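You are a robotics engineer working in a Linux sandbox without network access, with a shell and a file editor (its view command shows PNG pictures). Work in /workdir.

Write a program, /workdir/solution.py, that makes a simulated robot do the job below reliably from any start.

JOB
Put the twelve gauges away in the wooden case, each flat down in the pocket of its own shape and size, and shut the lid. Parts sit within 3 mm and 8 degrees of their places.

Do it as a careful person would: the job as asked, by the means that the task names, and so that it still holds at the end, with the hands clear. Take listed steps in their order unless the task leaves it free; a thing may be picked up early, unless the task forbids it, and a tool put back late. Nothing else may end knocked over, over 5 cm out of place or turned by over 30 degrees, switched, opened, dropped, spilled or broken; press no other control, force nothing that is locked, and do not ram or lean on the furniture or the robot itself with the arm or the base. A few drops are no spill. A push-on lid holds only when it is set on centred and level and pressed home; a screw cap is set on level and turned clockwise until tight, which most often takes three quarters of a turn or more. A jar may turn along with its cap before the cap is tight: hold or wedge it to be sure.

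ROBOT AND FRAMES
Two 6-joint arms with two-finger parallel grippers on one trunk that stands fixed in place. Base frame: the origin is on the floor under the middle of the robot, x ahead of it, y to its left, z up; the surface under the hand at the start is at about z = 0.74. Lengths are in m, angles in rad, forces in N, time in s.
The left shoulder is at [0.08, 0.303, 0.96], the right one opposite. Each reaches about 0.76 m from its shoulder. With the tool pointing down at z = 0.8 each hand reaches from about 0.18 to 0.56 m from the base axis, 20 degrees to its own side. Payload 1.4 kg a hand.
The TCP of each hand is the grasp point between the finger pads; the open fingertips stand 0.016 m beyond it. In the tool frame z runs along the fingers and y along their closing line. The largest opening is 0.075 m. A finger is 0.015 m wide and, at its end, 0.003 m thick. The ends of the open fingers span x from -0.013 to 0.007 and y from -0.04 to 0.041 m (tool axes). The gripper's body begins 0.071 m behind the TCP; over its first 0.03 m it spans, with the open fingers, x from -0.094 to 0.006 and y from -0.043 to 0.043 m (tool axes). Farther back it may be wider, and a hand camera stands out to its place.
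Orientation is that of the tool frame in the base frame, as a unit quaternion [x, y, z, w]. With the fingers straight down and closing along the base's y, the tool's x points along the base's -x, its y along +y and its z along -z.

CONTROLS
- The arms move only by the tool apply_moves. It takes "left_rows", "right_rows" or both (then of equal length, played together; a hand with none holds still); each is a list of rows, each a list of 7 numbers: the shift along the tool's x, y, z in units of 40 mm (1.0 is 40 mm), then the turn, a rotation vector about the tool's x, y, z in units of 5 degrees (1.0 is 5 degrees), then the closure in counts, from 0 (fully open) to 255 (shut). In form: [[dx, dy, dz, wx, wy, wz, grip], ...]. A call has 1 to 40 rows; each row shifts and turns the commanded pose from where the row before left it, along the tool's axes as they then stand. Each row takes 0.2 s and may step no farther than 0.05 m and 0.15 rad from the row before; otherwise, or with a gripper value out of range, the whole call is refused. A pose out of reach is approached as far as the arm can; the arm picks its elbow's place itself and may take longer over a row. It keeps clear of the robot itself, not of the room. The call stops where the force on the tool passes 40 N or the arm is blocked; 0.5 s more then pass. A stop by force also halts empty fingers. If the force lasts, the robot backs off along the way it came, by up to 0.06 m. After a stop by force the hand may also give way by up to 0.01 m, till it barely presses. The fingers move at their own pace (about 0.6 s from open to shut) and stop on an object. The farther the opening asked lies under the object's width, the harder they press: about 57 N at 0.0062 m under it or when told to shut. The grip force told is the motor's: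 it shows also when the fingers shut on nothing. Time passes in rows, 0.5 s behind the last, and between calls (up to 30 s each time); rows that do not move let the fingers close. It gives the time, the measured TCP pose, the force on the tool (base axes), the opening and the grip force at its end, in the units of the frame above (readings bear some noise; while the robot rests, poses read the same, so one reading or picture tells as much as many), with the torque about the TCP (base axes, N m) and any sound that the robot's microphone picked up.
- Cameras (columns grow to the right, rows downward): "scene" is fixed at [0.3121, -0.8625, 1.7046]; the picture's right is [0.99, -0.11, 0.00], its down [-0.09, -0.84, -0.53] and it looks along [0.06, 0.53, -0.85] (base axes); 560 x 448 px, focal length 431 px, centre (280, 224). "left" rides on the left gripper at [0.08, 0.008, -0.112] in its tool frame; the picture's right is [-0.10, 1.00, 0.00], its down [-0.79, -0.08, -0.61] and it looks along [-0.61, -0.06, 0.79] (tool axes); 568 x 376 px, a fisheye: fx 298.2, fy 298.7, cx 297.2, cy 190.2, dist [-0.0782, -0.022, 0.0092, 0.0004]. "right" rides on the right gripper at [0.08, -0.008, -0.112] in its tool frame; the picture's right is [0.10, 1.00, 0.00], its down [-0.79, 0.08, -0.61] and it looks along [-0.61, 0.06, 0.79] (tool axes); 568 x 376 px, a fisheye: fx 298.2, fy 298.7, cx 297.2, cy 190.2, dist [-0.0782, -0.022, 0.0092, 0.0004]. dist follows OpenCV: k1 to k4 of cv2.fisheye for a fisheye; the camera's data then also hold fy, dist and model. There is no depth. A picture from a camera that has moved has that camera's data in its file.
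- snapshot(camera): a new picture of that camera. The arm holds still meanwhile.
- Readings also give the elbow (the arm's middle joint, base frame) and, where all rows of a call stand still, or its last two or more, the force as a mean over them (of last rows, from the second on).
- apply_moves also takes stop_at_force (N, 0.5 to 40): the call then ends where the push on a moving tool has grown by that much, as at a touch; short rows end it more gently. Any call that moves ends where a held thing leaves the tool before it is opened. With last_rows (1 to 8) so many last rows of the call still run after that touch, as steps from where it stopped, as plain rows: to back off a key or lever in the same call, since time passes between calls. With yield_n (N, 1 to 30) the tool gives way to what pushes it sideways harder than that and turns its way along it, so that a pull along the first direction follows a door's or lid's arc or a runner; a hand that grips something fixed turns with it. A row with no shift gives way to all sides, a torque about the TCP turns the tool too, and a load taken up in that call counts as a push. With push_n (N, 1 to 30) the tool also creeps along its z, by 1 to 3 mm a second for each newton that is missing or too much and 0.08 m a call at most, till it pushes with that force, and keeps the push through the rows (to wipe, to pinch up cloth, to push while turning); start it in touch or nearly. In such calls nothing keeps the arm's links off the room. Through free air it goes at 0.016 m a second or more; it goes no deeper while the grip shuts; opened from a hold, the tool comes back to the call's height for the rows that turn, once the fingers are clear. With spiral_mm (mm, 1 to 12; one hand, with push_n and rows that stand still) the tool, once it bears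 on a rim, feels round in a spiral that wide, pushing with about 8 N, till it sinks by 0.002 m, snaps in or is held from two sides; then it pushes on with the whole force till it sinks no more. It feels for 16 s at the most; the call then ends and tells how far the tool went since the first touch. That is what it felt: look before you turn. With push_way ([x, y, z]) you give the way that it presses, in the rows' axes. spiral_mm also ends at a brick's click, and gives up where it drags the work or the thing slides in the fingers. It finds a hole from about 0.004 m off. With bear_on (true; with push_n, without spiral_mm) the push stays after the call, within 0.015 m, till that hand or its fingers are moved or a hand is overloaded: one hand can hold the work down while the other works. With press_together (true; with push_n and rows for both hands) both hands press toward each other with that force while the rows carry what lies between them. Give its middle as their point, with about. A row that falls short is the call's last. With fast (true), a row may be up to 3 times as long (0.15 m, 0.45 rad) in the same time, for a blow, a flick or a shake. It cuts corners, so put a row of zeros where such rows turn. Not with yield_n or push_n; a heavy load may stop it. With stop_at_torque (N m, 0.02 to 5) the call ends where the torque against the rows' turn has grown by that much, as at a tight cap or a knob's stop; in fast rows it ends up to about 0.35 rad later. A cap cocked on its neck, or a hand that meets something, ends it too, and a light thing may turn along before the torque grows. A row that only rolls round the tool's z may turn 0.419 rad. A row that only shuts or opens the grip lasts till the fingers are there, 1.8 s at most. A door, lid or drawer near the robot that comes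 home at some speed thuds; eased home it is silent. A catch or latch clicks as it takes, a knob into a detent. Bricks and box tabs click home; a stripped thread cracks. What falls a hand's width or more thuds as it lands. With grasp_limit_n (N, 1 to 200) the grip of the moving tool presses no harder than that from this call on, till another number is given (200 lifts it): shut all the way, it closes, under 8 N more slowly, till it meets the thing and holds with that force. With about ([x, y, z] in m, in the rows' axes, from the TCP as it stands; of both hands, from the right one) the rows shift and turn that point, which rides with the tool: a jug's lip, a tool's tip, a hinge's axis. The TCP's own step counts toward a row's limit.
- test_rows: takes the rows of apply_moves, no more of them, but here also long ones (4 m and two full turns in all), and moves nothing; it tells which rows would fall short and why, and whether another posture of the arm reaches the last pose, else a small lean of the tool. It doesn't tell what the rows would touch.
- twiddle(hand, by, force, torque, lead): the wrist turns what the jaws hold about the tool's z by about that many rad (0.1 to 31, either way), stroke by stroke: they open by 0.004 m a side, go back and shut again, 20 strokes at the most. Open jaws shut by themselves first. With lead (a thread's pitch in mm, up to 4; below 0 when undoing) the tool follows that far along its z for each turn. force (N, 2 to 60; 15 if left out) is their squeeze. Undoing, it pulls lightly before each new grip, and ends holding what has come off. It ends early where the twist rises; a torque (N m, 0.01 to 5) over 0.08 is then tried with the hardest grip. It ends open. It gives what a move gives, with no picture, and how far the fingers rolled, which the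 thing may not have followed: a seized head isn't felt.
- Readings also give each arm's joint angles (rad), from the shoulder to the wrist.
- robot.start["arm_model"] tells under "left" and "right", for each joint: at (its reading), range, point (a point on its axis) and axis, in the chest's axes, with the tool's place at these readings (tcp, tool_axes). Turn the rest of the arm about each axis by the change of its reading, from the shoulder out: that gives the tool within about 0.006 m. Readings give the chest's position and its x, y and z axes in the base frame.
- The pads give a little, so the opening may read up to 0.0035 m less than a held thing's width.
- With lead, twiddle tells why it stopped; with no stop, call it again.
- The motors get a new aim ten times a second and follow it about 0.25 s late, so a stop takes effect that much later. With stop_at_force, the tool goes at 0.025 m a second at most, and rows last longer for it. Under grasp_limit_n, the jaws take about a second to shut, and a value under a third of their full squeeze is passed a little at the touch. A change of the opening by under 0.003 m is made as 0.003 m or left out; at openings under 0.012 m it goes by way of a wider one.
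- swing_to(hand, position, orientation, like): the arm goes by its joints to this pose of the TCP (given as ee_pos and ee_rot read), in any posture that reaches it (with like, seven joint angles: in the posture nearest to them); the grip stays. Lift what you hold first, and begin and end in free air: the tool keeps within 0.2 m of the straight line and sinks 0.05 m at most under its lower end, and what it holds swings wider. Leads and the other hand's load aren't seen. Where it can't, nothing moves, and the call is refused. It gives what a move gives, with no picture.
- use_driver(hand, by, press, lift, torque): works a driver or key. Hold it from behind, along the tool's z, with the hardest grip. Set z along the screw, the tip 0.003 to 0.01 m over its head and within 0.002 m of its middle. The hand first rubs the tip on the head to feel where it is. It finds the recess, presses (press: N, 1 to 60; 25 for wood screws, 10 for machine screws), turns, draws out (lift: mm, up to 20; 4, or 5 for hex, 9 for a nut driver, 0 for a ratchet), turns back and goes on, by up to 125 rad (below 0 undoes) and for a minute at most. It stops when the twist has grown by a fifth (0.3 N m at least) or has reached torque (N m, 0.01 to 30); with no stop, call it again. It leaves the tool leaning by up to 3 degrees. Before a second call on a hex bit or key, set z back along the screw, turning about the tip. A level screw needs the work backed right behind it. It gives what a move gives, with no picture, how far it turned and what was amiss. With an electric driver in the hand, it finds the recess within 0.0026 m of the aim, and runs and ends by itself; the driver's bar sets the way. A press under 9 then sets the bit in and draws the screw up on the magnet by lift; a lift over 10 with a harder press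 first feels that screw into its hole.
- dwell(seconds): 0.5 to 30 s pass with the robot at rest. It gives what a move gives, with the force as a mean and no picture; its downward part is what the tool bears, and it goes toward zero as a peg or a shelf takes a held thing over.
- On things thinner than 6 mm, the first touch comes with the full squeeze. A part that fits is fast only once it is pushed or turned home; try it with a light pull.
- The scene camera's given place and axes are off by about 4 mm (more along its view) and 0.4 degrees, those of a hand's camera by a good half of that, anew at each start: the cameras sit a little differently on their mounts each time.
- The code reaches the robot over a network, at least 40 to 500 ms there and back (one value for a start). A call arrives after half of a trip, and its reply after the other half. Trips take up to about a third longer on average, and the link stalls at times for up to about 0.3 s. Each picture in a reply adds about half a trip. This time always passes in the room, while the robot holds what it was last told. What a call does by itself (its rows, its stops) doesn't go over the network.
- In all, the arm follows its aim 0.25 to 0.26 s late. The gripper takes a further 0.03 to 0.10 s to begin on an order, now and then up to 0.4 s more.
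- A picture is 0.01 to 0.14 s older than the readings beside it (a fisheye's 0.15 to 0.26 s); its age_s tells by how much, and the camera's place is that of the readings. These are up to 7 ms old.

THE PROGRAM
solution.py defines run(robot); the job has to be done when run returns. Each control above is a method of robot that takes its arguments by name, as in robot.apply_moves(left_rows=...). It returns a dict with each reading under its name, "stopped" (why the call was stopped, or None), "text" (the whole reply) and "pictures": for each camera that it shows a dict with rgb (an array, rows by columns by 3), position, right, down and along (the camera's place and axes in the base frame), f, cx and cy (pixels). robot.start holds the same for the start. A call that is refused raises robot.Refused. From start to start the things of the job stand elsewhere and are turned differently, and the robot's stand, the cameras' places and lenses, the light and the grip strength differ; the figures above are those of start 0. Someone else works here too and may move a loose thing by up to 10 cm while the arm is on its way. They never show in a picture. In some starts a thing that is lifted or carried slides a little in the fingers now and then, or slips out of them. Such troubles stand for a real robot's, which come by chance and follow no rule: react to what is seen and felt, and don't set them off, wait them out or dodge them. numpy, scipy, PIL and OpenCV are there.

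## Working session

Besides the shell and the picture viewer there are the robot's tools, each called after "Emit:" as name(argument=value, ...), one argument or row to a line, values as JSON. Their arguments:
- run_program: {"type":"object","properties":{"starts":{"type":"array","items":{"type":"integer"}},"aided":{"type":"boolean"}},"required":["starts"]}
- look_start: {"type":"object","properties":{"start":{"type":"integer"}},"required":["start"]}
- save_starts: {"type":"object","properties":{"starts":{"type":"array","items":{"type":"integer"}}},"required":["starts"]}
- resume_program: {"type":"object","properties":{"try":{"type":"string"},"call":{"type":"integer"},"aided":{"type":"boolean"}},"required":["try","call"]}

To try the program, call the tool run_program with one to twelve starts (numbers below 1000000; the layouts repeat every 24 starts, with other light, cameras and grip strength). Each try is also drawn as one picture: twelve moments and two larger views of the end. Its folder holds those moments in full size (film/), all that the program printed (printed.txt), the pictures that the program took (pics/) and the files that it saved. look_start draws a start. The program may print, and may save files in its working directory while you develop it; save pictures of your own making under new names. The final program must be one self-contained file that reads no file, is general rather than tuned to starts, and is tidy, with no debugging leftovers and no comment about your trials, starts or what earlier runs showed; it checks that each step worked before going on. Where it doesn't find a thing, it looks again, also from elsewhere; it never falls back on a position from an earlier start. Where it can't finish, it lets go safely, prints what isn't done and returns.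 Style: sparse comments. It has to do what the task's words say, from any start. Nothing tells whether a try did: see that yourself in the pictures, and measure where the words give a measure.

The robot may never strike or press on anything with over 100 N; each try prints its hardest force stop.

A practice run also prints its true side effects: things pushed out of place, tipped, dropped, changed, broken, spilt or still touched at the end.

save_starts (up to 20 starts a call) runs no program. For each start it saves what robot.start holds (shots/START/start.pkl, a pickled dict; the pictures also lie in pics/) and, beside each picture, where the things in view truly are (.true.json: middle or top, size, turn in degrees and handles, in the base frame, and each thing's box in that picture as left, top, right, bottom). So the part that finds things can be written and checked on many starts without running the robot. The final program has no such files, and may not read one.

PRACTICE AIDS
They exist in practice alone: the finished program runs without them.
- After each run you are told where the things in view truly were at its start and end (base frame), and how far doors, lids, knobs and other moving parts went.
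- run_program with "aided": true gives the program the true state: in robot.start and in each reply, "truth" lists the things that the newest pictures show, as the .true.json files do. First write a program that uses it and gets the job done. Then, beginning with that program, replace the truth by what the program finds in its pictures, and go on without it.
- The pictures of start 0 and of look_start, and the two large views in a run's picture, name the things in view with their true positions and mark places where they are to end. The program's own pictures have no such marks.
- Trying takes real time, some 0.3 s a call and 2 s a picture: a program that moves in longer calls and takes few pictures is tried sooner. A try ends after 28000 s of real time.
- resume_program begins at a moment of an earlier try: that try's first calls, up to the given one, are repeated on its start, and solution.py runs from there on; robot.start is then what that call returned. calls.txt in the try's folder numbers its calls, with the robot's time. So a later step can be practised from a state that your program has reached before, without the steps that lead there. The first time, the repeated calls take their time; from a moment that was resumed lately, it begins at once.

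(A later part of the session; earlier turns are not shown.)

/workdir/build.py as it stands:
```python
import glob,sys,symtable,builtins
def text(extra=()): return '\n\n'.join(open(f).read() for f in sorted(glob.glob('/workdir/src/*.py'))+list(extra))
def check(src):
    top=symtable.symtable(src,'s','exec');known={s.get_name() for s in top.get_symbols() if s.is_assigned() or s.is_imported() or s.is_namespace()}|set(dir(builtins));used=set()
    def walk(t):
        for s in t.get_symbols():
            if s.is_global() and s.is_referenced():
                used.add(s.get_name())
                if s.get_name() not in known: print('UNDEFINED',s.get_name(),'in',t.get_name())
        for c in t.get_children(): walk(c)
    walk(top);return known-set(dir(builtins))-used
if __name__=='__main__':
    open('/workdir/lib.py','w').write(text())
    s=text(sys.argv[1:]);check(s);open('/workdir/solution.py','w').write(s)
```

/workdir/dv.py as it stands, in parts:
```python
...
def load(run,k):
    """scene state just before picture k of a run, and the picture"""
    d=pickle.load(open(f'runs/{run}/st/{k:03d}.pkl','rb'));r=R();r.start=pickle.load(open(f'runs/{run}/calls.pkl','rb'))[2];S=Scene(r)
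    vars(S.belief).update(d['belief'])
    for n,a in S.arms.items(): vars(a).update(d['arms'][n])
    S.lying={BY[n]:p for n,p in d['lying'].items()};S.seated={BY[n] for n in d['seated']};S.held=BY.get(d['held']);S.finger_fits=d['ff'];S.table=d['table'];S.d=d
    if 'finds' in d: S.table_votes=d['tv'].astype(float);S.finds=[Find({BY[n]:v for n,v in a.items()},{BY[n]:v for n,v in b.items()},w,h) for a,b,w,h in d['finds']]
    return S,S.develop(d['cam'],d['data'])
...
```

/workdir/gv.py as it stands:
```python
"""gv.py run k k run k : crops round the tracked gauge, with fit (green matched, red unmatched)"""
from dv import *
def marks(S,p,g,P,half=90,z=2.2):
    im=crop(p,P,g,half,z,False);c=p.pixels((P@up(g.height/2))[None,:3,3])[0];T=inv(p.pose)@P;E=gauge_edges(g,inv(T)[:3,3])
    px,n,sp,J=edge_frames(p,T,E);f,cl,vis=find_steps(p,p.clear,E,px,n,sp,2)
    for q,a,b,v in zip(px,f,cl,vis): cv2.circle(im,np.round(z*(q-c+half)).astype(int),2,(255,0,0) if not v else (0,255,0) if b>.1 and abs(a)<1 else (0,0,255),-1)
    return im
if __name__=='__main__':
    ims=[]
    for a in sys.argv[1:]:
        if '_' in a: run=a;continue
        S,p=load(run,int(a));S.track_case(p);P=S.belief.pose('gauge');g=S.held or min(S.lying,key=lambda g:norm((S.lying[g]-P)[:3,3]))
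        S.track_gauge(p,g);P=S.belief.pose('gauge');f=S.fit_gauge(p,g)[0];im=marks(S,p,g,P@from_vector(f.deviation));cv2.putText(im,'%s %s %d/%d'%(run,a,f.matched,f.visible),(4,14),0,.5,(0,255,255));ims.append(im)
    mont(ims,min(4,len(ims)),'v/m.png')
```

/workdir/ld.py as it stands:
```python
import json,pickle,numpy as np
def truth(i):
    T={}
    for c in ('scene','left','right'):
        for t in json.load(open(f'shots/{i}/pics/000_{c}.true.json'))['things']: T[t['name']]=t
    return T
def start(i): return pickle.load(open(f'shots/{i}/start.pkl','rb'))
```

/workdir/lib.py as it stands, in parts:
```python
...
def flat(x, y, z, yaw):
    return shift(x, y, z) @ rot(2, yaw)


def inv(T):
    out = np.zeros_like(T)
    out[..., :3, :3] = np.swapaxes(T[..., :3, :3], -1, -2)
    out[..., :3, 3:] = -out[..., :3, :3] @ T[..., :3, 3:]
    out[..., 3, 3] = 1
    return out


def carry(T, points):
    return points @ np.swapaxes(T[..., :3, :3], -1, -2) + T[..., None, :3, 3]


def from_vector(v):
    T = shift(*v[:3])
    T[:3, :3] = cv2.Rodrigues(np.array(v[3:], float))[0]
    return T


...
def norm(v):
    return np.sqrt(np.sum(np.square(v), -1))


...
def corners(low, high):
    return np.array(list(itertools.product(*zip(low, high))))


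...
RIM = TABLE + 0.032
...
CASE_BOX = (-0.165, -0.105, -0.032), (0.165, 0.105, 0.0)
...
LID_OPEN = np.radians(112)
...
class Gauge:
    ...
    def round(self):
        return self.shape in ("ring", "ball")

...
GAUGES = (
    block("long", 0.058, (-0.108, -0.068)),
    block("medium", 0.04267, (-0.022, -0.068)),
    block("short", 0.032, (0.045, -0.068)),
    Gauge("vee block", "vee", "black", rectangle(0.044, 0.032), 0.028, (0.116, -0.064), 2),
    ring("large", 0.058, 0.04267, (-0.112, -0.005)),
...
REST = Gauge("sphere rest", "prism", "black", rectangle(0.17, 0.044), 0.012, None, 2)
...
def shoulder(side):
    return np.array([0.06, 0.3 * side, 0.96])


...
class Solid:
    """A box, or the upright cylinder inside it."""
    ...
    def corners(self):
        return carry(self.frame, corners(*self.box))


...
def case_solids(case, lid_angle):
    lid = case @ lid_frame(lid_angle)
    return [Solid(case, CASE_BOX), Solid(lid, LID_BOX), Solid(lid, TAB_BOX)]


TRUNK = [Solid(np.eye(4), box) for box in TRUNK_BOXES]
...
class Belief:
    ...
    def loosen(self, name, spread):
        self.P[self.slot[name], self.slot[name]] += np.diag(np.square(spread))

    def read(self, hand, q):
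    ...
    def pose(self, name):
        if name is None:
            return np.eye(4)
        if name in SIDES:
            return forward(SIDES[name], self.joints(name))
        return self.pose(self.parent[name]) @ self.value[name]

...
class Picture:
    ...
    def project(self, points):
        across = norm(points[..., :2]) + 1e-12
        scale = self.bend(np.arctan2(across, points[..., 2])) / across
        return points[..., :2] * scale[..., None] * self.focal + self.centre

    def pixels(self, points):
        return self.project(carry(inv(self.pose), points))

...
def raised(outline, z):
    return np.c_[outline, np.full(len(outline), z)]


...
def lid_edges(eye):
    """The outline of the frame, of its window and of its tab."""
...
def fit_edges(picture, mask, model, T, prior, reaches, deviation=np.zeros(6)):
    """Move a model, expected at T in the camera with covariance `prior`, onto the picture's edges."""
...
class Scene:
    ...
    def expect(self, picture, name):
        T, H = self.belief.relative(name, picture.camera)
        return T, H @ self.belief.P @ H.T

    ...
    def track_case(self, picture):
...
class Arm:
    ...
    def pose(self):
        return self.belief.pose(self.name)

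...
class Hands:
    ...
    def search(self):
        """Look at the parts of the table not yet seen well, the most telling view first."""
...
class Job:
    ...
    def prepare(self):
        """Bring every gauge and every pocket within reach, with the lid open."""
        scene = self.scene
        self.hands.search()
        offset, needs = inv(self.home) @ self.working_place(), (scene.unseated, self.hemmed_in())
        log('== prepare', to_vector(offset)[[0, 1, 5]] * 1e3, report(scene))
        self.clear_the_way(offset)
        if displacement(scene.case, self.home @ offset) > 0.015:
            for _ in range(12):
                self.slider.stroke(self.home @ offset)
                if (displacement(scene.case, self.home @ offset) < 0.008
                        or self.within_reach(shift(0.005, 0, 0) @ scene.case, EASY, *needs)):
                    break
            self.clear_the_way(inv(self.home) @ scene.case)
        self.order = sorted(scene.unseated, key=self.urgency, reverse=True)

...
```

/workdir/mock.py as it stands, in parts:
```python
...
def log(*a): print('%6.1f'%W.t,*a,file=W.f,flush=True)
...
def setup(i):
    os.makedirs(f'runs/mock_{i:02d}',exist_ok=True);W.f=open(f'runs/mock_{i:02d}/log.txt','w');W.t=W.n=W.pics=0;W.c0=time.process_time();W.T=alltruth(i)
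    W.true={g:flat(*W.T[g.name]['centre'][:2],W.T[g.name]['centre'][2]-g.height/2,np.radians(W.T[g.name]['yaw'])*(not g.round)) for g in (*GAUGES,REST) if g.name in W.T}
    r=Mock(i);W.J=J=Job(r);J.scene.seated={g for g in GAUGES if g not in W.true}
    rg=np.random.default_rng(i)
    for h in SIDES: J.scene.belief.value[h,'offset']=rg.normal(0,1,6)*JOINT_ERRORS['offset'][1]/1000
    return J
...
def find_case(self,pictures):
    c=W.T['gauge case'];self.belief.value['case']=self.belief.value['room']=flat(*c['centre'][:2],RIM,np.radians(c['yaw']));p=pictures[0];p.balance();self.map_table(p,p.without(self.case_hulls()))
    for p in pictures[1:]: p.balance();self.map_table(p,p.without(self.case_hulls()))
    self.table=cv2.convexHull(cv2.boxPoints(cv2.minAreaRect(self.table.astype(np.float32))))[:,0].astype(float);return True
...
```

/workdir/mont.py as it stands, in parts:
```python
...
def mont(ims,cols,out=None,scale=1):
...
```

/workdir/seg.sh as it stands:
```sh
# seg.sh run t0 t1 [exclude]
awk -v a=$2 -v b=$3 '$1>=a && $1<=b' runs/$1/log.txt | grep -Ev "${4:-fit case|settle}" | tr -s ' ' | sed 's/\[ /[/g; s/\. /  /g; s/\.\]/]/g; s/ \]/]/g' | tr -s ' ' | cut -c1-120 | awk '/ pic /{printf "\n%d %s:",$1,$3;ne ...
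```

```bash
cd /workdir && cat mock.py | head -70; cat > t31.py <<'E'
from ld import *
import re
for i in range(24):
    t=truth(i);c=t['gauge case'] if isinstance(t,dict) else [x for x in t if x['name']=='gauge case'][0]
    try: p=[re.search(r'\[.*\]',l).group(0) for l in open(f'runs/mock_{i:02d}/log.txt') if '== prepare' in l]
    except Exception: p=None
    print(i,[round(x,2) for x in c['centre'][:2]],round(c['yaw']),re.sub(' +',' ',' '.join(p[:1] if p else [])),end=' | ')
E
python3 t31.py
```

```text
"""mock.py layouts... : planning-only runs (world = belief); logs in runs/mock_N"""
import os,sys,time,traceback,pickle;os.environ['OPENBLAS_NUM_THREADS']='1'
import build,ld
exec(compile(build.text(),'/workdir/lib.py','exec'));open('/workdir/lib.py','w').write(build.text())
cv2.setNumThreads(1);np.set_printoptions(linewidth=220,suppress=True,formatter={"float":lambda x:"%.0f"%x})
class W: pass
def log(*a): print('%6.1f'%W.t,*a,file=W.f,flush=True)
def report(S): return 'cpu %.0f'%(time.process_time()-W.c0)+''.join(' -'+g.name for g in S.unseated if g not in S.lying)
def true_offset(*a): return ''
def where(t):
    W.n+=1
    if W.n>8: raise SystemError('cut off')
    return str(t)+' @'+'>'.join(f.name for f in traceback.extract_tb(t.__traceback__)[1:])
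def alltruth(i):
    T=ld.truth(i)
    for j in (i+24,i-24):
        if 0<=j<40:
            for k,t in ld.truth(j).items(): T.setdefault(k,t)
    return T
def setup(i):
    os.makedirs(f'runs/mock_{i:02d}',exist_ok=True);W.f=open(f'runs/mock_{i:02d}/log.txt','w');W.t=W.n=W.pics=0;W.c0=time.process_time();W.T=alltruth(i)
    W.true={g:flat(*W.T[g.name]['centre'][:2],W.T[g.name]['centre'][2]-g.height/2,np.radians(W.T[g.name]['yaw'])*(not g.round)) for g in (*GAUGES,REST) if g.name in W.T}
    r=Mock(i);W.J=J=Job(r);J.scene.seated={g for g in GAUGES if g not in W.true}
    rg=np.random.default_rng(i)
    for h in SIDES: J.scene.belief.value[h,'offset']=rg.normal(0,1,6)*JOINT_ERRORS['offset'][1]/1000
    return J
class Mock:
    class Refused(Exception): pass
    def __init__(s,i): s.start=ld.start(i);s.r=dict(s.start,stopped=None,text='');s.cmd={};s.q={}
    def snapshot(s,camera): W.t+=.5;W.pics+=1;return s.start
    def dwell(s,seconds): W.t+=.8;return s.r
    def swing_to(s,hand,position,orientation,like):
        s.cmd[hand]=shift(*position);s.cmd[hand][:3,:3]=Rotation.from_quat(orientation).as_matrix();s.q[hand]=inverse(SIDES[hand],s.cmd[hand]);W.t+=1;return s.r
    def apply_moves(s,**kw):
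        h='left' if 'left_rows' in kw else 'right';Q=[];S=W.J.scene;arm=S.arms[h];names=[f.name for f in traceback.extract_stack()][3:-2]
        for row in kw[h+'_rows']:
            v=np.array(row[:6])*ROW_UNITS;assert norm(v[:3])<=.05 and norm(v[3:])<=.15
            s.cmd[h]=s.cmd[h]@from_vector(v);c=inverse(SIDES[h],s.cmd[h]);g=gravity_torque(c);c=c+DROOP*g-S.belief.exerted(h,c)/STIFFNESS;f=FRICTION+LOAD_FRICTION*abs(g)
            s.q[h]=np.clip(s.q[h],c-f,c+f);W.t+=.2
        W.t+=1;T=forward(SIDES[h],s.q[h]);s.r[h+'_ee_pos']=T[:3,3];s.r[h+'_ee_rot']=Rotation.from_matrix(T[:3,:3]).as_quat()
        o=WIDE*(1-row[6]/255)
        if o>0: s.r[h+'_opening']=o
        elif names[-1]=='jaws': s.r[h+'_opening']=float(sys._getframe(3).f_locals.get('width',0))
        elif s.r[h+'_opening']==s.r.get(h+'last'): s.r[h+'_opening']=0.
        if o>0: s.r[h+'last']=o
        return s.r
def snap(self,camera,data=None):
    p=Picture(camera+' camera',data or self.robot.snapshot(camera)['pictures'][camera]);p.pose=self.belief.pose(p.camera);H=[]
    for n,a in self.arms.items(): H+=[carry(a.pose,x) for x in hand_hulls(a.side,a.opening)] if n==camera else [c+r*BALL for c,r in zip(*arm_balls(a.side,a.q,a.opening))]
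    p.clear=p.without(H+[s.corners() for s in TRUNK]*(camera=='scene'))
    if camera in SIDES: self.open_view.setdefault(camera,copy.copy(p))
    return p
def find_case(self,pictures):
    c=W.T['gauge case'];self.belief.value['case']=self.belief.value['room']=flat(*c['centre'][:2],RIM,np.radians(c['yaw']));p=pictures[0];p.balance();self.map_table(p,p.without(self.case_hulls()))
    for p in pictures[1:]: p.balance();self.map_table(p,p.without(self.case_hulls()))
    self.table=cv2.convexHull(cv2.boxPoints(cv2.minAreaRect(self.table.astype(np.float32))))[:,0].astype(float);return True
def survey(self,p):
    m=p.without(self.case_hulls());self.covered=np.maximum(self.covered,view_quality(p,m,FLOOR.reshape(-1,2)).reshape(self.covered.shape))
    for g in list(W.true):
        if view_quality(p,m,W.true[g][None,:2,3])[0]>.3: self.remember(g,W.true.pop(g))
Scene.develop,Scene.find_case,Scene.survey=snap,find_case,survey
for n in 'track_case track_lid track_gauge calibrated sits_in_pocket'.split(): setattr(Scene,n,lambda *a,**k:True)
def one(i):
    J=setup(i)
    try: J.work()
    except Exception: log('CRASH',traceback.format_exc()[-700:])
    L=open(W.f.name).read()
    return '%2d seated %d lid %.0f off %.0f t %.0f pics %d cpu %.0f moves %d lid %d slide %d troubles %d %s'%(i,len(J.scene.seated),np.degrees(J.scene.lid_angle),displacement(J.scene.case,J.home)*1e3,W.t,W.pics,time.process_time()-W.c0,L.count(' tilt '),L.count('== lid'),L.count('== slide'),W.n,'CRASH'*('CRASH' in L))
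if __name__=='__main__':
    import multiprocessing as mp
0 [0.39, -0.39] 161 [0 0 0] | 1 [0.46, 0.07] -90 [0 0 0] | 2 [0.57, -0.07] -171 [ 93.29362778 -50.21253842 400. ] | 3 [0.35, -0.05] -89 [0 0 0] | 4 [0.55, -0.07] 177 [78 39 0] | 5 [0.57, 0.0] -8 [-128.57428532 52.6179927 800. ] | 6 [0.4, 0.06] -99 [0. 0. 0.] | 7 [0.46, -0.07] -100  | 8 [0.44, -0.09] -171 [0. 0. 0.] | 9 [0.49, -0.12] -104 [1.73472348e-15 0.00000000e+00 0.00000000e+00] | 10 [0.34, 0.14] -85 [-1.38777878e-14 -5.55111512e-14 0.00000000e+00] | 11 [0.38, -0.1] -83 [-2.77555756e-14 0.00000000e+00 0.00000000e+00] | 12 [0.48, -0.06] -71 [ -6.51136309 -18.91037151 -200. ] | 13 [0.43, 0.01] -88 [2.16840434e-16 0.00000000e+00 0.00000000e+00] | 14 [0.48, -0.11] -171 [ 19.75376681 -3.1286893 -200. ] | 15 [0.54, -0.15] -76 [ -4.83843791 -19.40591453 -400. ] | 16 [0.47, -0.15] -92 [0. 0. 0.] | 17 [0.52, -0.09] -167 [ 46.84808949 25.10491009 -400. ] | 18 [0.47, 0.06] -81 [1.73472348e-15 0.00000000e+00 0.00000000e+00] | 19 [0.64, -0.34] 96 [ 12.54341559 119.34262744 200. ] | 20 [0.43, -0.08] -100 [8.67361738e-16 0.00000000e+00 0.00000000e+00] | 21 [0.63, -0.01] 175 [162.44160269 -20.92189559 200. ] | 22 [0.42, -0.12] -90 [ 35. -40. 200.] | 23 [0.46, -0.09] -89 [1.38777878e-14 0.00000000e+00 0.00000000e+00] | 
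```

```bash
cd /workdir && cat t24.py | head -12; cat > t32.py <<'E'
from dv import *
def calls(run):
    f=open(f'runs/{run}/calls.pkl','rb');o=[]
    while True:
        try:o.append(pickle.load(f))
        except EOFError:return o
if __name__=='__main__':
  run,a,b,h=sys.argv[1:5]
  for n,(k,kw,r) in enumerate(calls(run)):
    if 't' in r and float(a)<=r['t']<=float(b) and k in('apply_moves','swing_to'): print(n,r['t'],k[:2],len(kw.get(h+'_rows',[])),(np.array(r[h+'_ee_pos'])*1e3).round().astype(int),np.round(r[h+'_force']).astype(int),r[h+'_opening'],(r['stopped'] or '')[:20])
E
python3 t32.py 014_start12 58 95 left | head -5; python3 t32.py 014_start12 84 135 right;python3 t32.py 014_start2 404 416 left
```

```text
from dv import *
def calls(run):
    f=open(f'runs/{run}/calls.pkl','rb');out=[]
    while True:
        try: out.append(pickle.load(f))
        except EOFError: return out
def rq(r,n):
    T=shift(*r[n+'_ee_pos']);T[:3,:3]=Rotation.from_quat(r[n+'_ee_rot']).as_matrix();return inverse(SIDES[n],T)
if __name__=='__main__':
  for run in sys.argv[1:]:
    k=0
    for i,(c,kw,r) in enumerate(calls(run)):
23 59.1 ap 17 [317  29 772] [ 0 -1  3] 0.0 
26 62.7 ap 7 [321  34 772] [-6  4  0] 0.0 
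27 66.0 ap 13 [339  60 781] [-8 -6  4] 0.0 
28 68.1 ap 7 [336  53 782] [ 2 -1 -2] 0.0 
29 70.3 ap 8 [335  54 817] [ 0  0 -2] 0.0 
37 86.1 ap 19 [ 584 -139  785] [2 0 2] 0.0 
40 89.6 ap 7 [ 578 -148  784] [ 6  2 -2] 0.0 
41 92.7 ap 12 [ 567 -172  788] [16  8  0] 0.0 
42 94.8 ap 7 [ 569 -165  789] [-10  -2   1] 0.0 
43 97.0 ap 8 [ 569 -165  824] [-1  0 -3] 0.0 
47 100.7 ap 4 [ 576 -142  820] [-12  -2   0] 0.0 
51 107.7 ap 18 [ 576 -143  782] [ 1 -2  4] 0.0 
54 111.3 ap 7 [ 572 -152  784] [10  2 -3] 0.0 
55 114.0 ap 10 [ 563 -163  785] [12  8 -2] 0.0 
56 116.1 ap 7 [ 566 -157  786] [-11  -2   1] 0.0 
57 118.3 ap 8 [ 567 -157  826] [ 6  0 -1] 0.0 
61 121.9 ap 4 [ 572 -146  820] [-12  -2   1] 0.0 
64 127.6 ap 18 [ 573 -144  783] [ 1 -1  3] 0.0 
67 131.1 ap 7 [ 569 -154  784] [ 5  1 -2] 0.0 
68 133.4 ap 8 [ 564 -160  782] [13  9 -2] 0.0 
173 406.7 ap 11 [572  -9 788] [10 -5 -2] 0.0 
174 413.4 ap 30 [423  32 781] [0 0 3] 0.0 
175 415.3 ap 6 [426  37 779] [-6  4  1] 0.0 
```

```bash
cd /workdir && cat > t33.py <<'E'
from dv import *
import ld
def alltruth(i):
    T=ld.truth(i)
    for j in (i+24,i-24):
        if 0<=j<40:
            for k,t in ld.truth(j).items(): T.setdefault(k,t)
    return T
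def top(i,extra=()):
    T=alltruth(i);im=np.full((300,400,3),255,np.uint8);px=lambda P:np.round(np.c_[200-P[:,1]*300,295-P[:,0]*300]).astype(np.int32)
    c=T['gauge case'];C=flat(*c['centre'][:2],RIM,np.radians(c['yaw']))
    for s in case_solids(C,LID_OPEN)[:2]+TRUNK[:1]: cv2.polylines(im,[cv2.convexHull(px(s.corners()))],True,(0,80,160))
    for E in extra: cv2.polylines(im,[cv2.convexHull(px(Solid(E,CASE_BOX).corners()))],True,(0,180,0))
    for g in (*GAUGES,REST):
        if g is not REST: cv2.polylines(im,[px(carry(C@g.seat,raised(g.outline,0)))],True,(0,0,220))
        if g.name in T: cv2.polylines(im,[px(carry(flat(*T[g.name]['centre'],np.radians(T[g.name]['yaw'])),raised(g.outline,0)))],True,(200,0,0) if g.shape=='ball' else (0,0,0))
    for s in (1,-1): cv2.circle(im,px(shoulder(s)[None])[0],int(.62*300),(190,190,190));cv2.circle(im,px(shoulder(s)[None])[0],3,0)
    cv2.putText(im,str(i),(5,20),0,.7,0);return im
if __name__=='__main__': mont([top(int(i)) for i in sys.argv[1:]],4,'v/m.png')
E
python3 t33.py 2 4 5 12 14 15 17 19 21 22 23 9
```

```text
(no output)
```

View /workdir/v/m.png

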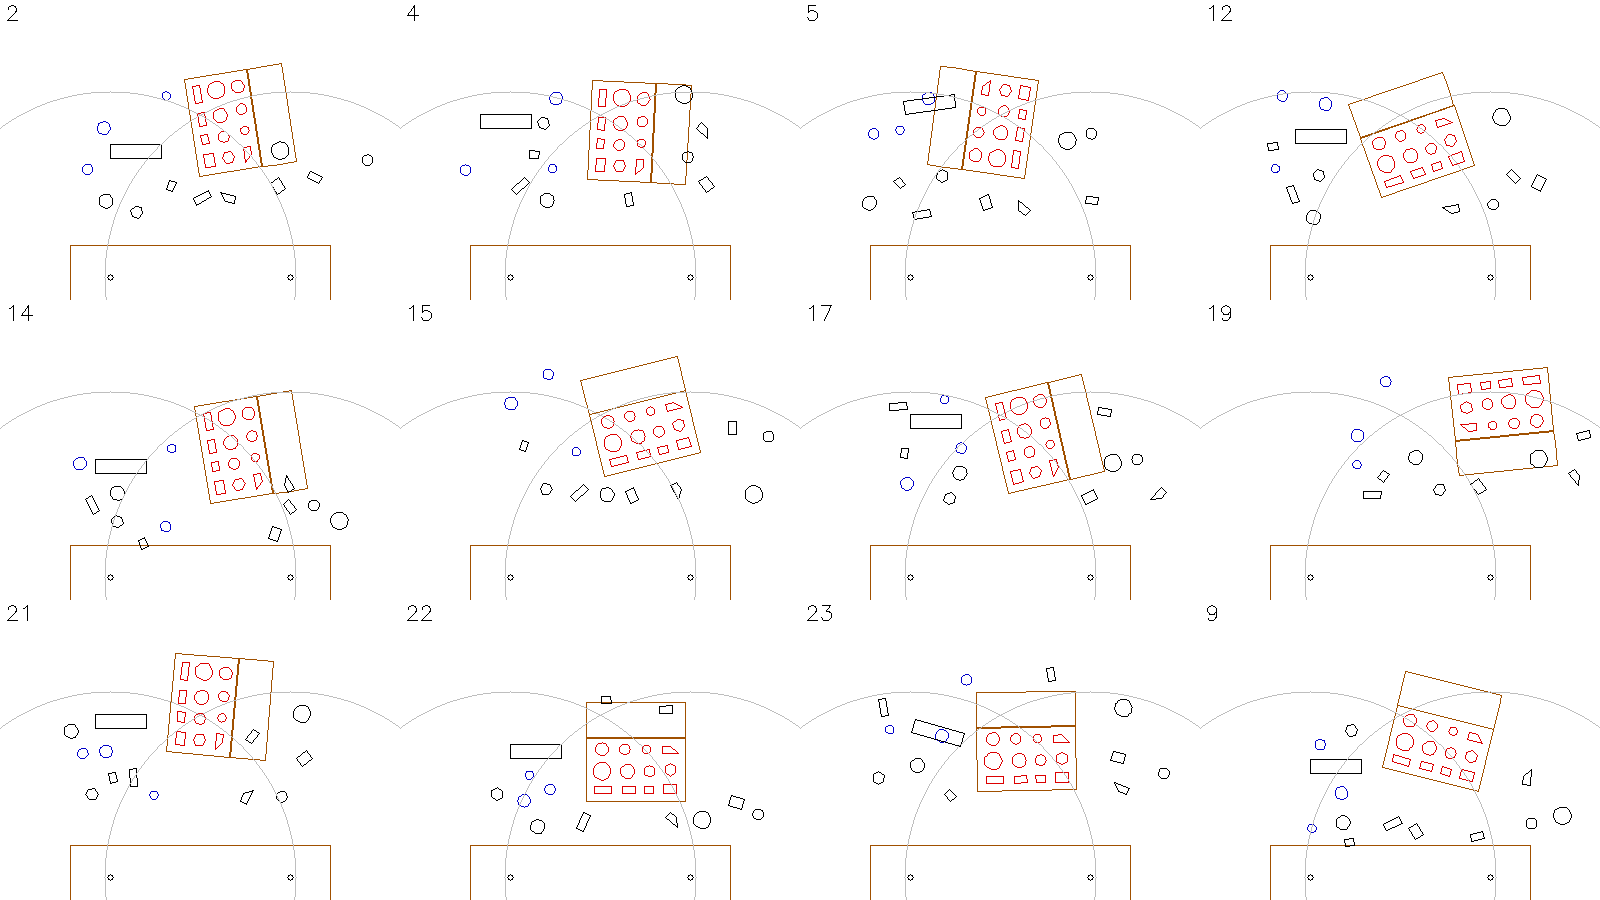

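```bash
cd /workdir; for s in 7 20; do t=$(grep '== lid' runs/014_start$s/log.txt | head -1 | awk '{print int($1)}'); sh seg.sh 014_start$s $t $((t+36)); done
```

```text
825 116: SITS medium master sphere 0.94 32 [-0.9 0.3 -0.1 0 -0.2 0.1] [-0.5 0.7 0.1] == lid right [112 0] 0.05 [0 -223.5 14 ]
839 117: fit lid 59/103 [3.1 6.1 6.4 61.6 6.2 -8.9]
846 118: miss [-1 3.8 -3.5 3.1 -17.3 -15.2] STOPPED call 423 stopped in row 18 (right hand): the held thing left the tool; the commanded pose is now the meas TROUBLE stopped in row 18 (right hand): the held thing left the tool; the comm @<lambda>>swing>stroke>follow>send == lid right [108.1 0 ] 0.05 [0 -223.5 14 ]

40 7: == prepare [-0 0 0] cpu 15 extra 3 !lms 16mm 0deg == lid right [112.1 0 ] 0.05 [0 -229 16.5]
56 8: fit lid 78/98 [-3.5 2.7 -2.2 -10.4 -4.6 6.3]
62 9: miss [-1.7 0.6 1.2 -1.6 -5 1.6]
```

```bash
cd /workdir && cat > lv.py <<'E'
"""lv.py run k.. : pictures with the believed lid (after case fit)"""
from dv import *
ims=[]
for a in sys.argv[1:]:
    if '_' in a: run=a;continue
    S,p=load(run,int(a));ok=S.track_case(p);im=p.rgb.clip(0,255).astype(np.uint8)[...,::-1].copy();cv2.putText(im,run+' '+a+' case %s'%ok,(4,14),0,.45,(0,255,255))
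    P=S.belief.pose('lid')
    for q in p.pixels(carry(P,lid_edges((inv(P)@p.pose)[:3,3])[:,:3])): cv2.circle(im,np.round(q).astype(int),1,(0,255,0),-1)
    ims.append(im)
mont(ims,min(3,len(ims)),'v/m.png')
E
sh seg.sh 014_start20 75 100 | head -5; grep -A6 '== lid' runs/014_start20/log.txt | grep -E 'pic|== lid' | tr -s ' ' | cut -c1-70 | head -20;  python3 lv.py 014_start7 117 118; python3 t32.py 014_start7 836 860 right
```

```text
 short -1.7127243223468354 0.05 short -1.4634957962703303 0.0497
 40.4 == lid right [112.1 0. ] 0.05 [ 0. -229. 16.5]
 56.2 pic 8 right call 17
 62.9 pic 9 right call 20
 154.1 == lid right [ 0. 112.] 0.05 [ 0. -229. 16.5]
 166.7 pic 17 right call 60
1185.1 == lid right [112.8 0. ] 0.05 [ 0. -229. 16.5]
1201.5 pic 139 right call 517
1207.9 pic 140 right call 520
1232.0 == lid right [112.3 0. ] 0.05 [ 0. -229. 16.5]
1242.4 == lid right [112.3 0. ] 0.05 [ 0. -229. 16.5]
1251.9 pic 141 right call 532
1251.9 == lid right [101. 0.] 0.05 [ 0. -229. 16.5]
1260.8 pic 142 right call 535
1268.9 pic 143 right call 539
1308.4 == lid right [-3.4 0. ] 0.05 [ -0. -223.5 14. ]
1318.2 pic 146 right call 556
1325.5 pic 147 right call 559
415 837.6 ap 29 [ 630 -109 1017] [10  6  4] 0.0747 
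419 845.6 ap 23 [ 648 -112  990] [-10  -4  -1] 0.0747 
422 850.2 ap 2 [ 650 -108  992] [-8 -3  0] 0.0502 
423 855.4 ap 40 [544 -88 998] [0 0 1] 0.0201 stopped in row 18 (r
424 856.3 sw 0 [544 -89 998] [1 0 1] 0.0059 
425 857.1 sw 0 [544 -89 998] [-2 -1  1] 0.0 
```

View /workdir/v/m.png

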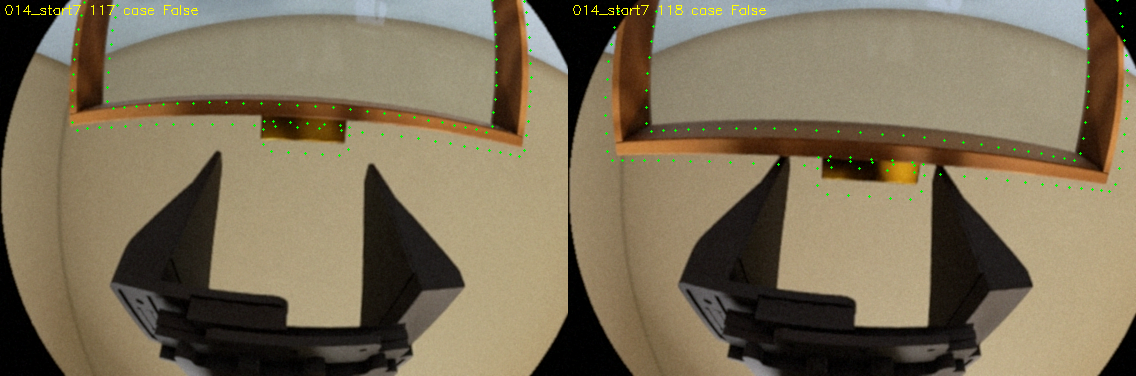

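```bash
cd /workdir && cat > t34.py <<'E'
from dv import *
ims=[]
def best(S,p,doubt,n=24):
    S.belief.loosen('lid',[0,0,0,doubt,0,0]);T,prior=S.expect(p,'lid')
    firsts=np.random.default_rng(0).multivariate_normal(np.zeros(6),prior,n)*np.minimum(np.c_[:n]/3,1.3)
    fits=sorted((fit_edges(p,p.clear,lid_edges,T,prior,(14,7,3,2),f) for f in firsts),key=lambda f:-f.score)
    return fits,T,prior
for a in sys.argv[1:]:
    if '_' in a: run=a;continue
    S,p=load(run,int(a));ok=S.track_case(p);t=time.process_time();fits,T,prior=best(S,p,0.03)
    print(run[4:],a,ok,'%.0f'%np.degrees(S.lid_angle),np.sqrt(np.diag(prior))*1e3,' '.join('%d/%d'%(f.matched,f.visible) for f in fits[::6]),fits[0].deviation*1e3,'%.1fs'%(time.process_time()-t))
    im=p.rgb.clip(0,255).astype(np.uint8)[...,::-1].copy();P=T@from_vector(fits[0].deviation)
    for q in p.project(carry(P,lid_edges(inv(P)[:3,3])[:,:3])): cv2.circle(im,np.round(q).astype(int),1,(0,255,0),-1)
    ims.append(im)
mont(ims[:3],min(3,len(ims)),'v/m.png')
E
python3 t34.py 014_start7 117 118 014_start20 140 139 141 142 143 146 147 8 9 17 | tr -s ' '
```

```text
start7 117 False 112 [ 2.6 2.8 2. 31.4 4.6 6.6] 68/102 41/103 41/103 41/103 [ 4.7 5.8 -1.9 -11.8 5.3 -10. ] 0.8s
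start7 118 False 108 [ 1.8 2.2 1.6 31.5 3.7 5.2] 63/100 63/100 40/101 39/101 [ 1. 1.6 -2.5 -54.9 -1.3 -3.9] 0.8s
start20 140 False 112 [ 1.6 2.1 1.6 31.7 4. 4.6] 57/100 29/101 29/101 29/101 [-0.6 1.5 -0.4 4.5 -1.2 0.7] 0.8s
start20 139 False 113 [ 2.9 3.3 2.2 31.6 5.6 6.8] 71/99 70/99 70/99 70/99 [1.7 2.3 0.1 3.5 5.6 0.3] 0.8s
start20 141 False 112 [ 2.9 3.3 2.2 32.1 5.5 6.9] 64/88 29/103 28/106 23/104 [ 0.6 2.4 -1. 188. 3.5 0.3] 0.8s
start20 142 False 101 [ 2.3 2.4 2.3 31.3 4.5 5.7] 78/107 78/107 78/107 78/107 [ 1.1 0.3 -0.5 -9.3 2.7 0.5] 0.7s
start20 143 False 101 [ 1.8 2.2 1.8 31.2 4. 4.7] 70/104 70/104 69/104 69/104 [0. 0.4 0.9 9.6 2. 1. ] 0.7s
start20 146 False -3 [ 3.6 1.9 2.6 37.5 8.3 8.8] 68/99 68/99 63/100 63/100 [ 1.9 1.5 -0.5 -72.6 1.9 -7.6] 0.8s
start20 147 False 1 [ 1.9 1.2 1.7 30.9 5.4 5.7] 38/95 36/95 35/95 32/93 [ 2.7 0.3 -0.7 18.1 -7.2 4.5] 0.8s
start20 8 False 112 [ 2.9 2.2 2. 31.3 6.2 6.7] 78/98 78/98 78/98 78/98 [-3.5 2.7 -2.1 -9.7 -4.5 6.3] 0.7s
start20 9 False 112 [ 1.8 2.4 1.6 31.7 4.8 5.2] 58/99 37/100 37/100 37/100 [-0.4 1.2 -0.6 0.9 1.1 3.3] 0.8s
start20 17 True 0 [ 0.3 0.5 0.3 30.7 2.4 2.7] 57/113 55/113 55/113 45/114 [-0. 0.1 -0.2 -1. 1.8 0.1] 0.7s
```

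View /workdir/v/m.png

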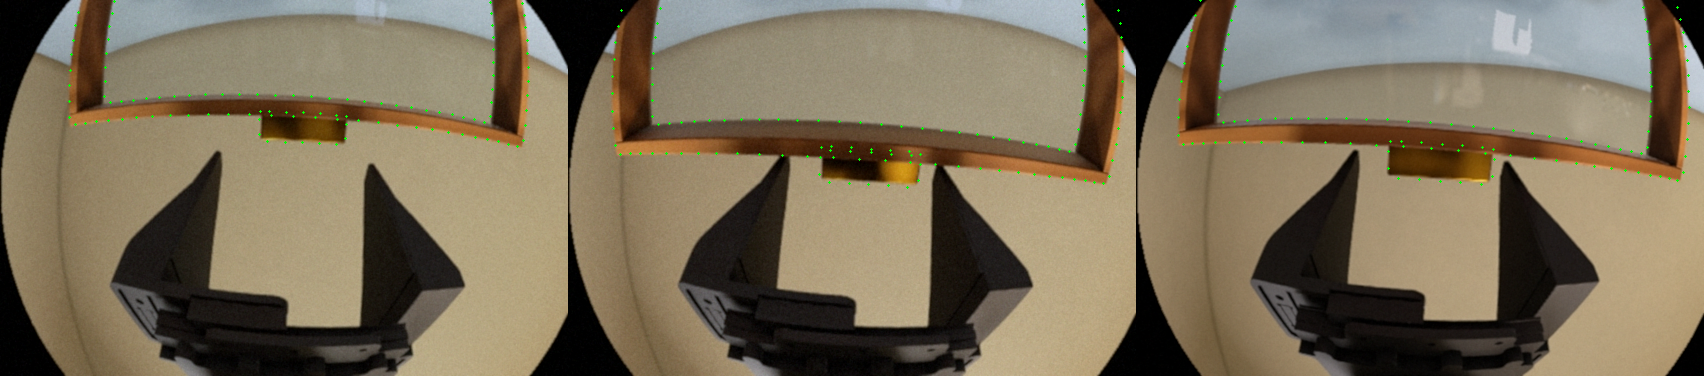

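```bash
cd /workdir && python3 - <<'E'
import re,glob,sys
sys.argv=['x']
from t32 import calls
import numpy as np
for f in sorted(glob.glob('runs/01[1-4]_*/log.txt')):
    run=f.split('/')[1];cur='';C=None
    for l in open(f):
        if '==' in l: cur=re.sub(' +',' ',l.split('==')[1])[:38]
        m=re.search(r'STOPPED call (\d+) stopped in row (\d+) \((\w+) hand\): the held',l)
        if m and 'lid' not in cur:
            C=C or calls(run);n=int(m[1]);h=m[3];g=max(i for i in range(n) if 'grasp_limit_n' in C[i][1])
            print(run,l.split()[0],cur,'| row',m[2],'of',len(C[n][1][h+'_rows']),'moved',((np.array(C[n][2][h+'_ee_pos'])-C[g][2][h+'_ee_pos'])*1e3).round(),'grip',C[n-1][2][h+'_finger_force'] if h+'_finger_force' in C[n-1][2] else C[g][2][h+'_finger_force'])
E
sh seg.sh 014_start0 318 408 'fit case|settle' | cut -c1-170; sh seg.sh 014_start12 560 648 'fit case|settle' | cut -c1-170
```

```text
014_start0 994.5  small ring gauge right tilt -20 cost  | row 7 of 7 moved [-1.  1. 47.] grip 56.6
014_start0 1194.2  vee block right tilt -20 cost 3.2 Non | row 6 of 40 moved [ 30. -97. 167.] grip 56.8
014_start3 191.4  angle gauge right tilt 24 cost 10.0 [ | row 6 of 17 moved [-14. -22.  83.] grip 55.9
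014_start3 742.3  medium gauge block right tilt -20 cos | row 6 of 7 moved [-3.  1. 43.] grip 55.9
014_start3 1003.1  vee block right tilt -20 cost 3.2 Non | row 28 of 28 moved [ 52. 165.  52.] grip 55.7
014_start3 1089.2  short gauge block left tilt -16 cost  | row 7 of 7 moved [-0. -1. 46.] grip 55.7

324 40: down 0 [-0.4 0.5 4.2 11.7 1.9 1.4] [-1.6 4 8 ]
332 41: down 1 [-0.3 -0.2 4.2 15.4 4.3 4.9] [-1.3 3.1 8 ]
340 42: down 2 [0.5 0.3 4.4 8.3 3.3 0.7] [-0.3 3.4 8 ]
348 43: down 3 [0.2 -1 4.2 1.4 2.2 -2.6] [-1 2.1 8 ]
357 44: down 4 [0.7 -0.9 4.4 -2.2 3.6 -1.3] [-1 2.1 8 ]
365 45: fit gauge 26/26 [0 0 -0.3 0.4 -0.5 -0.1] rehearsal [1 -0.6 -2.5 -5.6 -6.4 -5.4]
373 46: down 0 [-0.4 -0.4 5.8 2.9 5.8 3.2] [-1.3 3.1 9 ]
381 47: down 1 [-0.5 -0.4 5.7 -3 4.4 2.1] [-1.3 3.1 10 ]
389 48: down 2 [0.1 -0.1 4.2 1.4 1.3 3.8] [-1.3 3.1 8 ]
397 49: down 3 [0.2 -0.6 4.2 1.6 3.5 -2.1] [-1.3 3.1 8 ]
405 50: down 4 [0.8 -0.5 4.2 -3.7 2.5 -3.6] [-0.3 3.4 8 ] TROUBLE the long gauge block does not go into its pocket @stow>transfer>insert

562 90: fit gauge 18/20 [-6.2 0.2 -0.4 -0.2 32 1.6] rehearsal [-1.9 1.4 1.7 21.9 7.3 -10.1]
570 91: down 0 [-1.5 0.4 8.1 1.3 -2.9 4.6] [1 0.3 4 ]
577 92: down 1 [-1.3 0.1 8.3 1.5 5.3 -3.4] [1.8 -0.9 4 ]
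585 93: down 2 [-1.3 -0.3 8.1 -1.8 4.6 2.8] [1.8 -0.9 4 ]
593 94: down 3 [-1.3 -0.4 8.3 -2.2 10.3 0.5] [1.8 -0.9 4 ]
601 95: down 4 [-1.3 -0.3 8.3 -3.9 6.8 -1.9] [1.8 -0.9 4 ]
607 96: fit gauge 15/20 [0.8 -0.1 -2 -0.8 4.4 0.5] rehearsal [4.8 2.8 1.6 17 -21 -7.8]
615 97: down 0 [-1.1 -0.4 7.1 -3.8 5.7 3.4] [0.8 -0.6 4 ]
623 98: down 1 [-0.9 -0.5 7 -2 4 0.6] [0.8 -0.6 4 ]
630 99: down 2 [-0.9 0.3 7 -3.4 2.9 2.9] [1 0.3 4 ]
638 100: down 3 [-0.8 -0.4 7.1 -5.3 8.8 -2 ] [1.8 -0.9 4 ]
646 101: down 4 [-0.8 -0.5 7 -4.5 8.1 0.2] [1.8 -0.9 4 ] TROUBLE the long gauge block does not go into its pocket @stow>transfer>insert
```

```bash
cd /workdir && cat > t35.py <<'E'
import re,glob,sys,numpy as np
np.set_printoptions(suppress=True,precision=1,linewidth=200)
V=lambda s:[np.array(x.split(),float) for x in re.findall(r'\[([^\]]*)\]',s)]
N=[];E=[]
for f in sorted(glob.glob(f'runs/{sys.argv[1]}_*/log.txt')):
    run=f.split('/')[1];blocks=open(f).read().split('==')[1:]
    for b in blocks:
        if ' down 0' not in b: continue
        L=b.split('\n');k=max(i for i,l in enumerate(L) if ' miss ' in l);j=min(i for i,l in enumerate(L) if ' down 0' in l)
        fits=[V(l)[0] for l in L[k:j] if 'fit gauge' in l];d=V(L[j]);n=b.count(' down ');N.append(n)
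        e=d[0][:3]-d[1] if len(d)>1 else np.zeros(3);E.append(e)
        big=[x for x in fits if np.linalg.norm(x[:3])>1.8]
        if big or np.linalg.norm(e)>2.6 or n>3: print(run[9:],L[j].split()[0],re.sub(' +',' ',L[0]).split('cost')[0],'n',n,'err',e,*[x[[0,1,2,3,4]] for x in big])
print(np.bincount(N),np.std(E,0),np.mean(E,0))
E
python3 t35.py 014 | tr -s ' '; python3 gv.py 014_start12 89 90 91 014_start0 38 39 40 >/dev/null
```

```text
0 324.3 long gauge block right tilt -20 n 11 err [ 1.2 -3.5 -3.8] [ 0. -5.4 -8.1 -153.8 0.6] [-0. 2. 1.7 8.1 0.2]
0 527.9 large ring gauge right tilt -20 n 1 err [ 1. 2.2 -1.3]
0 585.7 medium gauge block right tilt -16 n 11 err [ 1.4 -0.2 1.1] [ 1.4 0.3 3.4 -0.8 33.3]
0 748.1 medium gauge block right tilt -24 n 3 err [-0.8 1.4 -2.4] [-0. 1.2 1.8 75.5 -0.2] [ 0. 1. -3.2 1.9 0.2]
0 1271.0 vee block right tilt -28 n 1 err [ 1.9 -0.7 -15.7] [ 6.8 -1.4 -5.6 3.5 -104.9] [-1. -0.5 -6.4 2.8 2.2] [-0.6 -0.3 -2.7 0.4 0.9]
12 570.0 long gauge block left tilt -12 n 11 err [-2.5 0.1 4.1] [ -1. 0.2 1.7 -0.4 -21.6] [ 4.4 -0.4 6.1 -0.1 -151.1] [-6.2 0.2 -0.4 -0.2 32. ]
12 758.4 large ring gauge right tilt -24 n 1 err [ 0. -0.4 1.4] [-0.7 -1.7 -1.2 -3.6 -2.6]
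12 1112.8 small master sphere left tilt 0 n 1 err [ 2. 1.3 -1.1]
2 1001.4 small ring gauge right tilt -20 n 1 err [0. 0.7 2.3] [ -0.9 -0.7 1.8 24.1 -26. ]
2 1152.8 short gauge block right tilt -20 n 2 err [0.3 1. 2. ] [-0.2 1. 3.2 -6. -1.2] [ 0.1 2.4 1.5 109.5 0.8]
2 1253.1 hexagon gauge right tilt -20 n 1 err [-1.6 0.5 0.3] [ 0. -0.3 3. -21.9 -40.8] [-2.5 1.4 8.9 -0.3 -0.9] [ 0.9 -0.4 -9.3 55. 99.1]
2 1303.4 small master sphere right tilt 0 n 1 err [-0.9 0.8 0.1] [-0.8 0.6 4.5 0. -0.1]
20 260.9 angle gauge right tilt -24 n 5 err [ 0.8 0.7 -2.9] [ 0.6 -0.1 -3. -1.6 -49.2]
20 351.0 small ring gauge right tilt -20 n 1 err [ 0. -0.1 0.2] [ -0.3 -0.2 -3.8 -113.6 64.4] [ -0.3 -0.7 4.4 117.8 -68.1]
20 502.2 large ring gauge right tilt -20 n 6 err [-0.9 -1.3 3.9] [ -1. -1.2 4.2 -31.5 30.2]
20 726.5 hexagon gauge right tilt -16 n 1 err [-0.6 -0.2 -2.1] [ -5.3 -2.9 -5.5 -91.4 156.7] [ 4.4 2.7 6.8 101.1 -174.4]
20 1078.4 large master sphere left tilt 0 n 1 err [-0.5 -0.8 -2.3] [ 0.1 -0.4 6.3 0. 0. ]
20 1177.9 long gauge block left tilt -8 n 1 err [-0.6 0.9 -1. ] [ -8.4 0.6 -0.9 1. 260. ] [ 7.5 -0.5 2. 1.1 -188.9]
3 493.3 hexagon gauge right tilt -20 n 6 err [ 0.1 0.1 -2.6] [ -0.5 2.1 -1.4 122. -2.7]
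3 590.5 small ring gauge right tilt -20 n 1 err [-2.1 0. 3.8] [ -0.1 0.1 -3. -6.7 -26.3] [-1.1 0.4 2.9 1.6 1.1]
3 711.9 large ring gauge right tilt -16 n 1 err [-0.2 1.1 1.7] [-1.7 0.5 3.9 -7.7 -8.1]
3 796.4 medium gauge block right tilt -24 n 6 err [ 1. -0.3 4.9] [ 0.1 -0.5 -2.4 -1.4 -0.7] [2.1 0.3 7.8 0. 0.1] [ 1. 0.2 2.5 -0.2 1.4]
3 959.1 long gauge block left tilt -12 n 1 err [-0.6 0.9 -1.4] [ -6.7 0.2 -8.2 -1.8 155.1] [ 4.9 0. 6.9 -0.5 -123.9]
3 1225.5 small master sphere left tilt 0 n 1 err [ 0.2 -0.7 -2. ] [ 0.2 1. -3.7 -0. -0. ]
7 224.9 medium ring gauge left tilt -24 n 2 err [-0.1 0.1 0.2] [ 0.8 0. -2.2 -2.3 3. ] [ 0.5 0. -2.4 -0.9 1.6]
7 281.6 long gauge block left tilt -16 n 1 err [ 1.9 -0.1 -2.2] [ 1.6 -0.1 -3.7 -0.3 -48.5] [ -2.3 0.2 2. 1.8 103. ]
7 335.2 angle gauge right tilt -24 n 8 err [ 0.4 0.5 -2.1] [ 0.8 0.1 -2.4 0.5 -46.9]
7 499.0 hexagon gauge right tilt -16 n 1 err [-0.7 -0.5 -2.7] [ 0.5 -6.1 -3.6 -214.6 3. ] [ -0.2 6.3 5.9 238.3 -2.1]
7 597.5 short gauge block right tilt -16 n 1 err [-0.5 0.2 0.7] [ 0.2 0. 3.2 -0. 20.2]
7 817.3 medium master sphere right tilt 0 n 1 err [-0.6 0.2 0.2] [ 0.2 0.7 2.3 -0. 0. ] [ 0.2 0.5 3.2 -0. -0.1]
[ 0 51 6 1 0 1 3 0 1 0 0 3] [1. 0.9 2.6] [-0.1 0.1 -0.3]
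```

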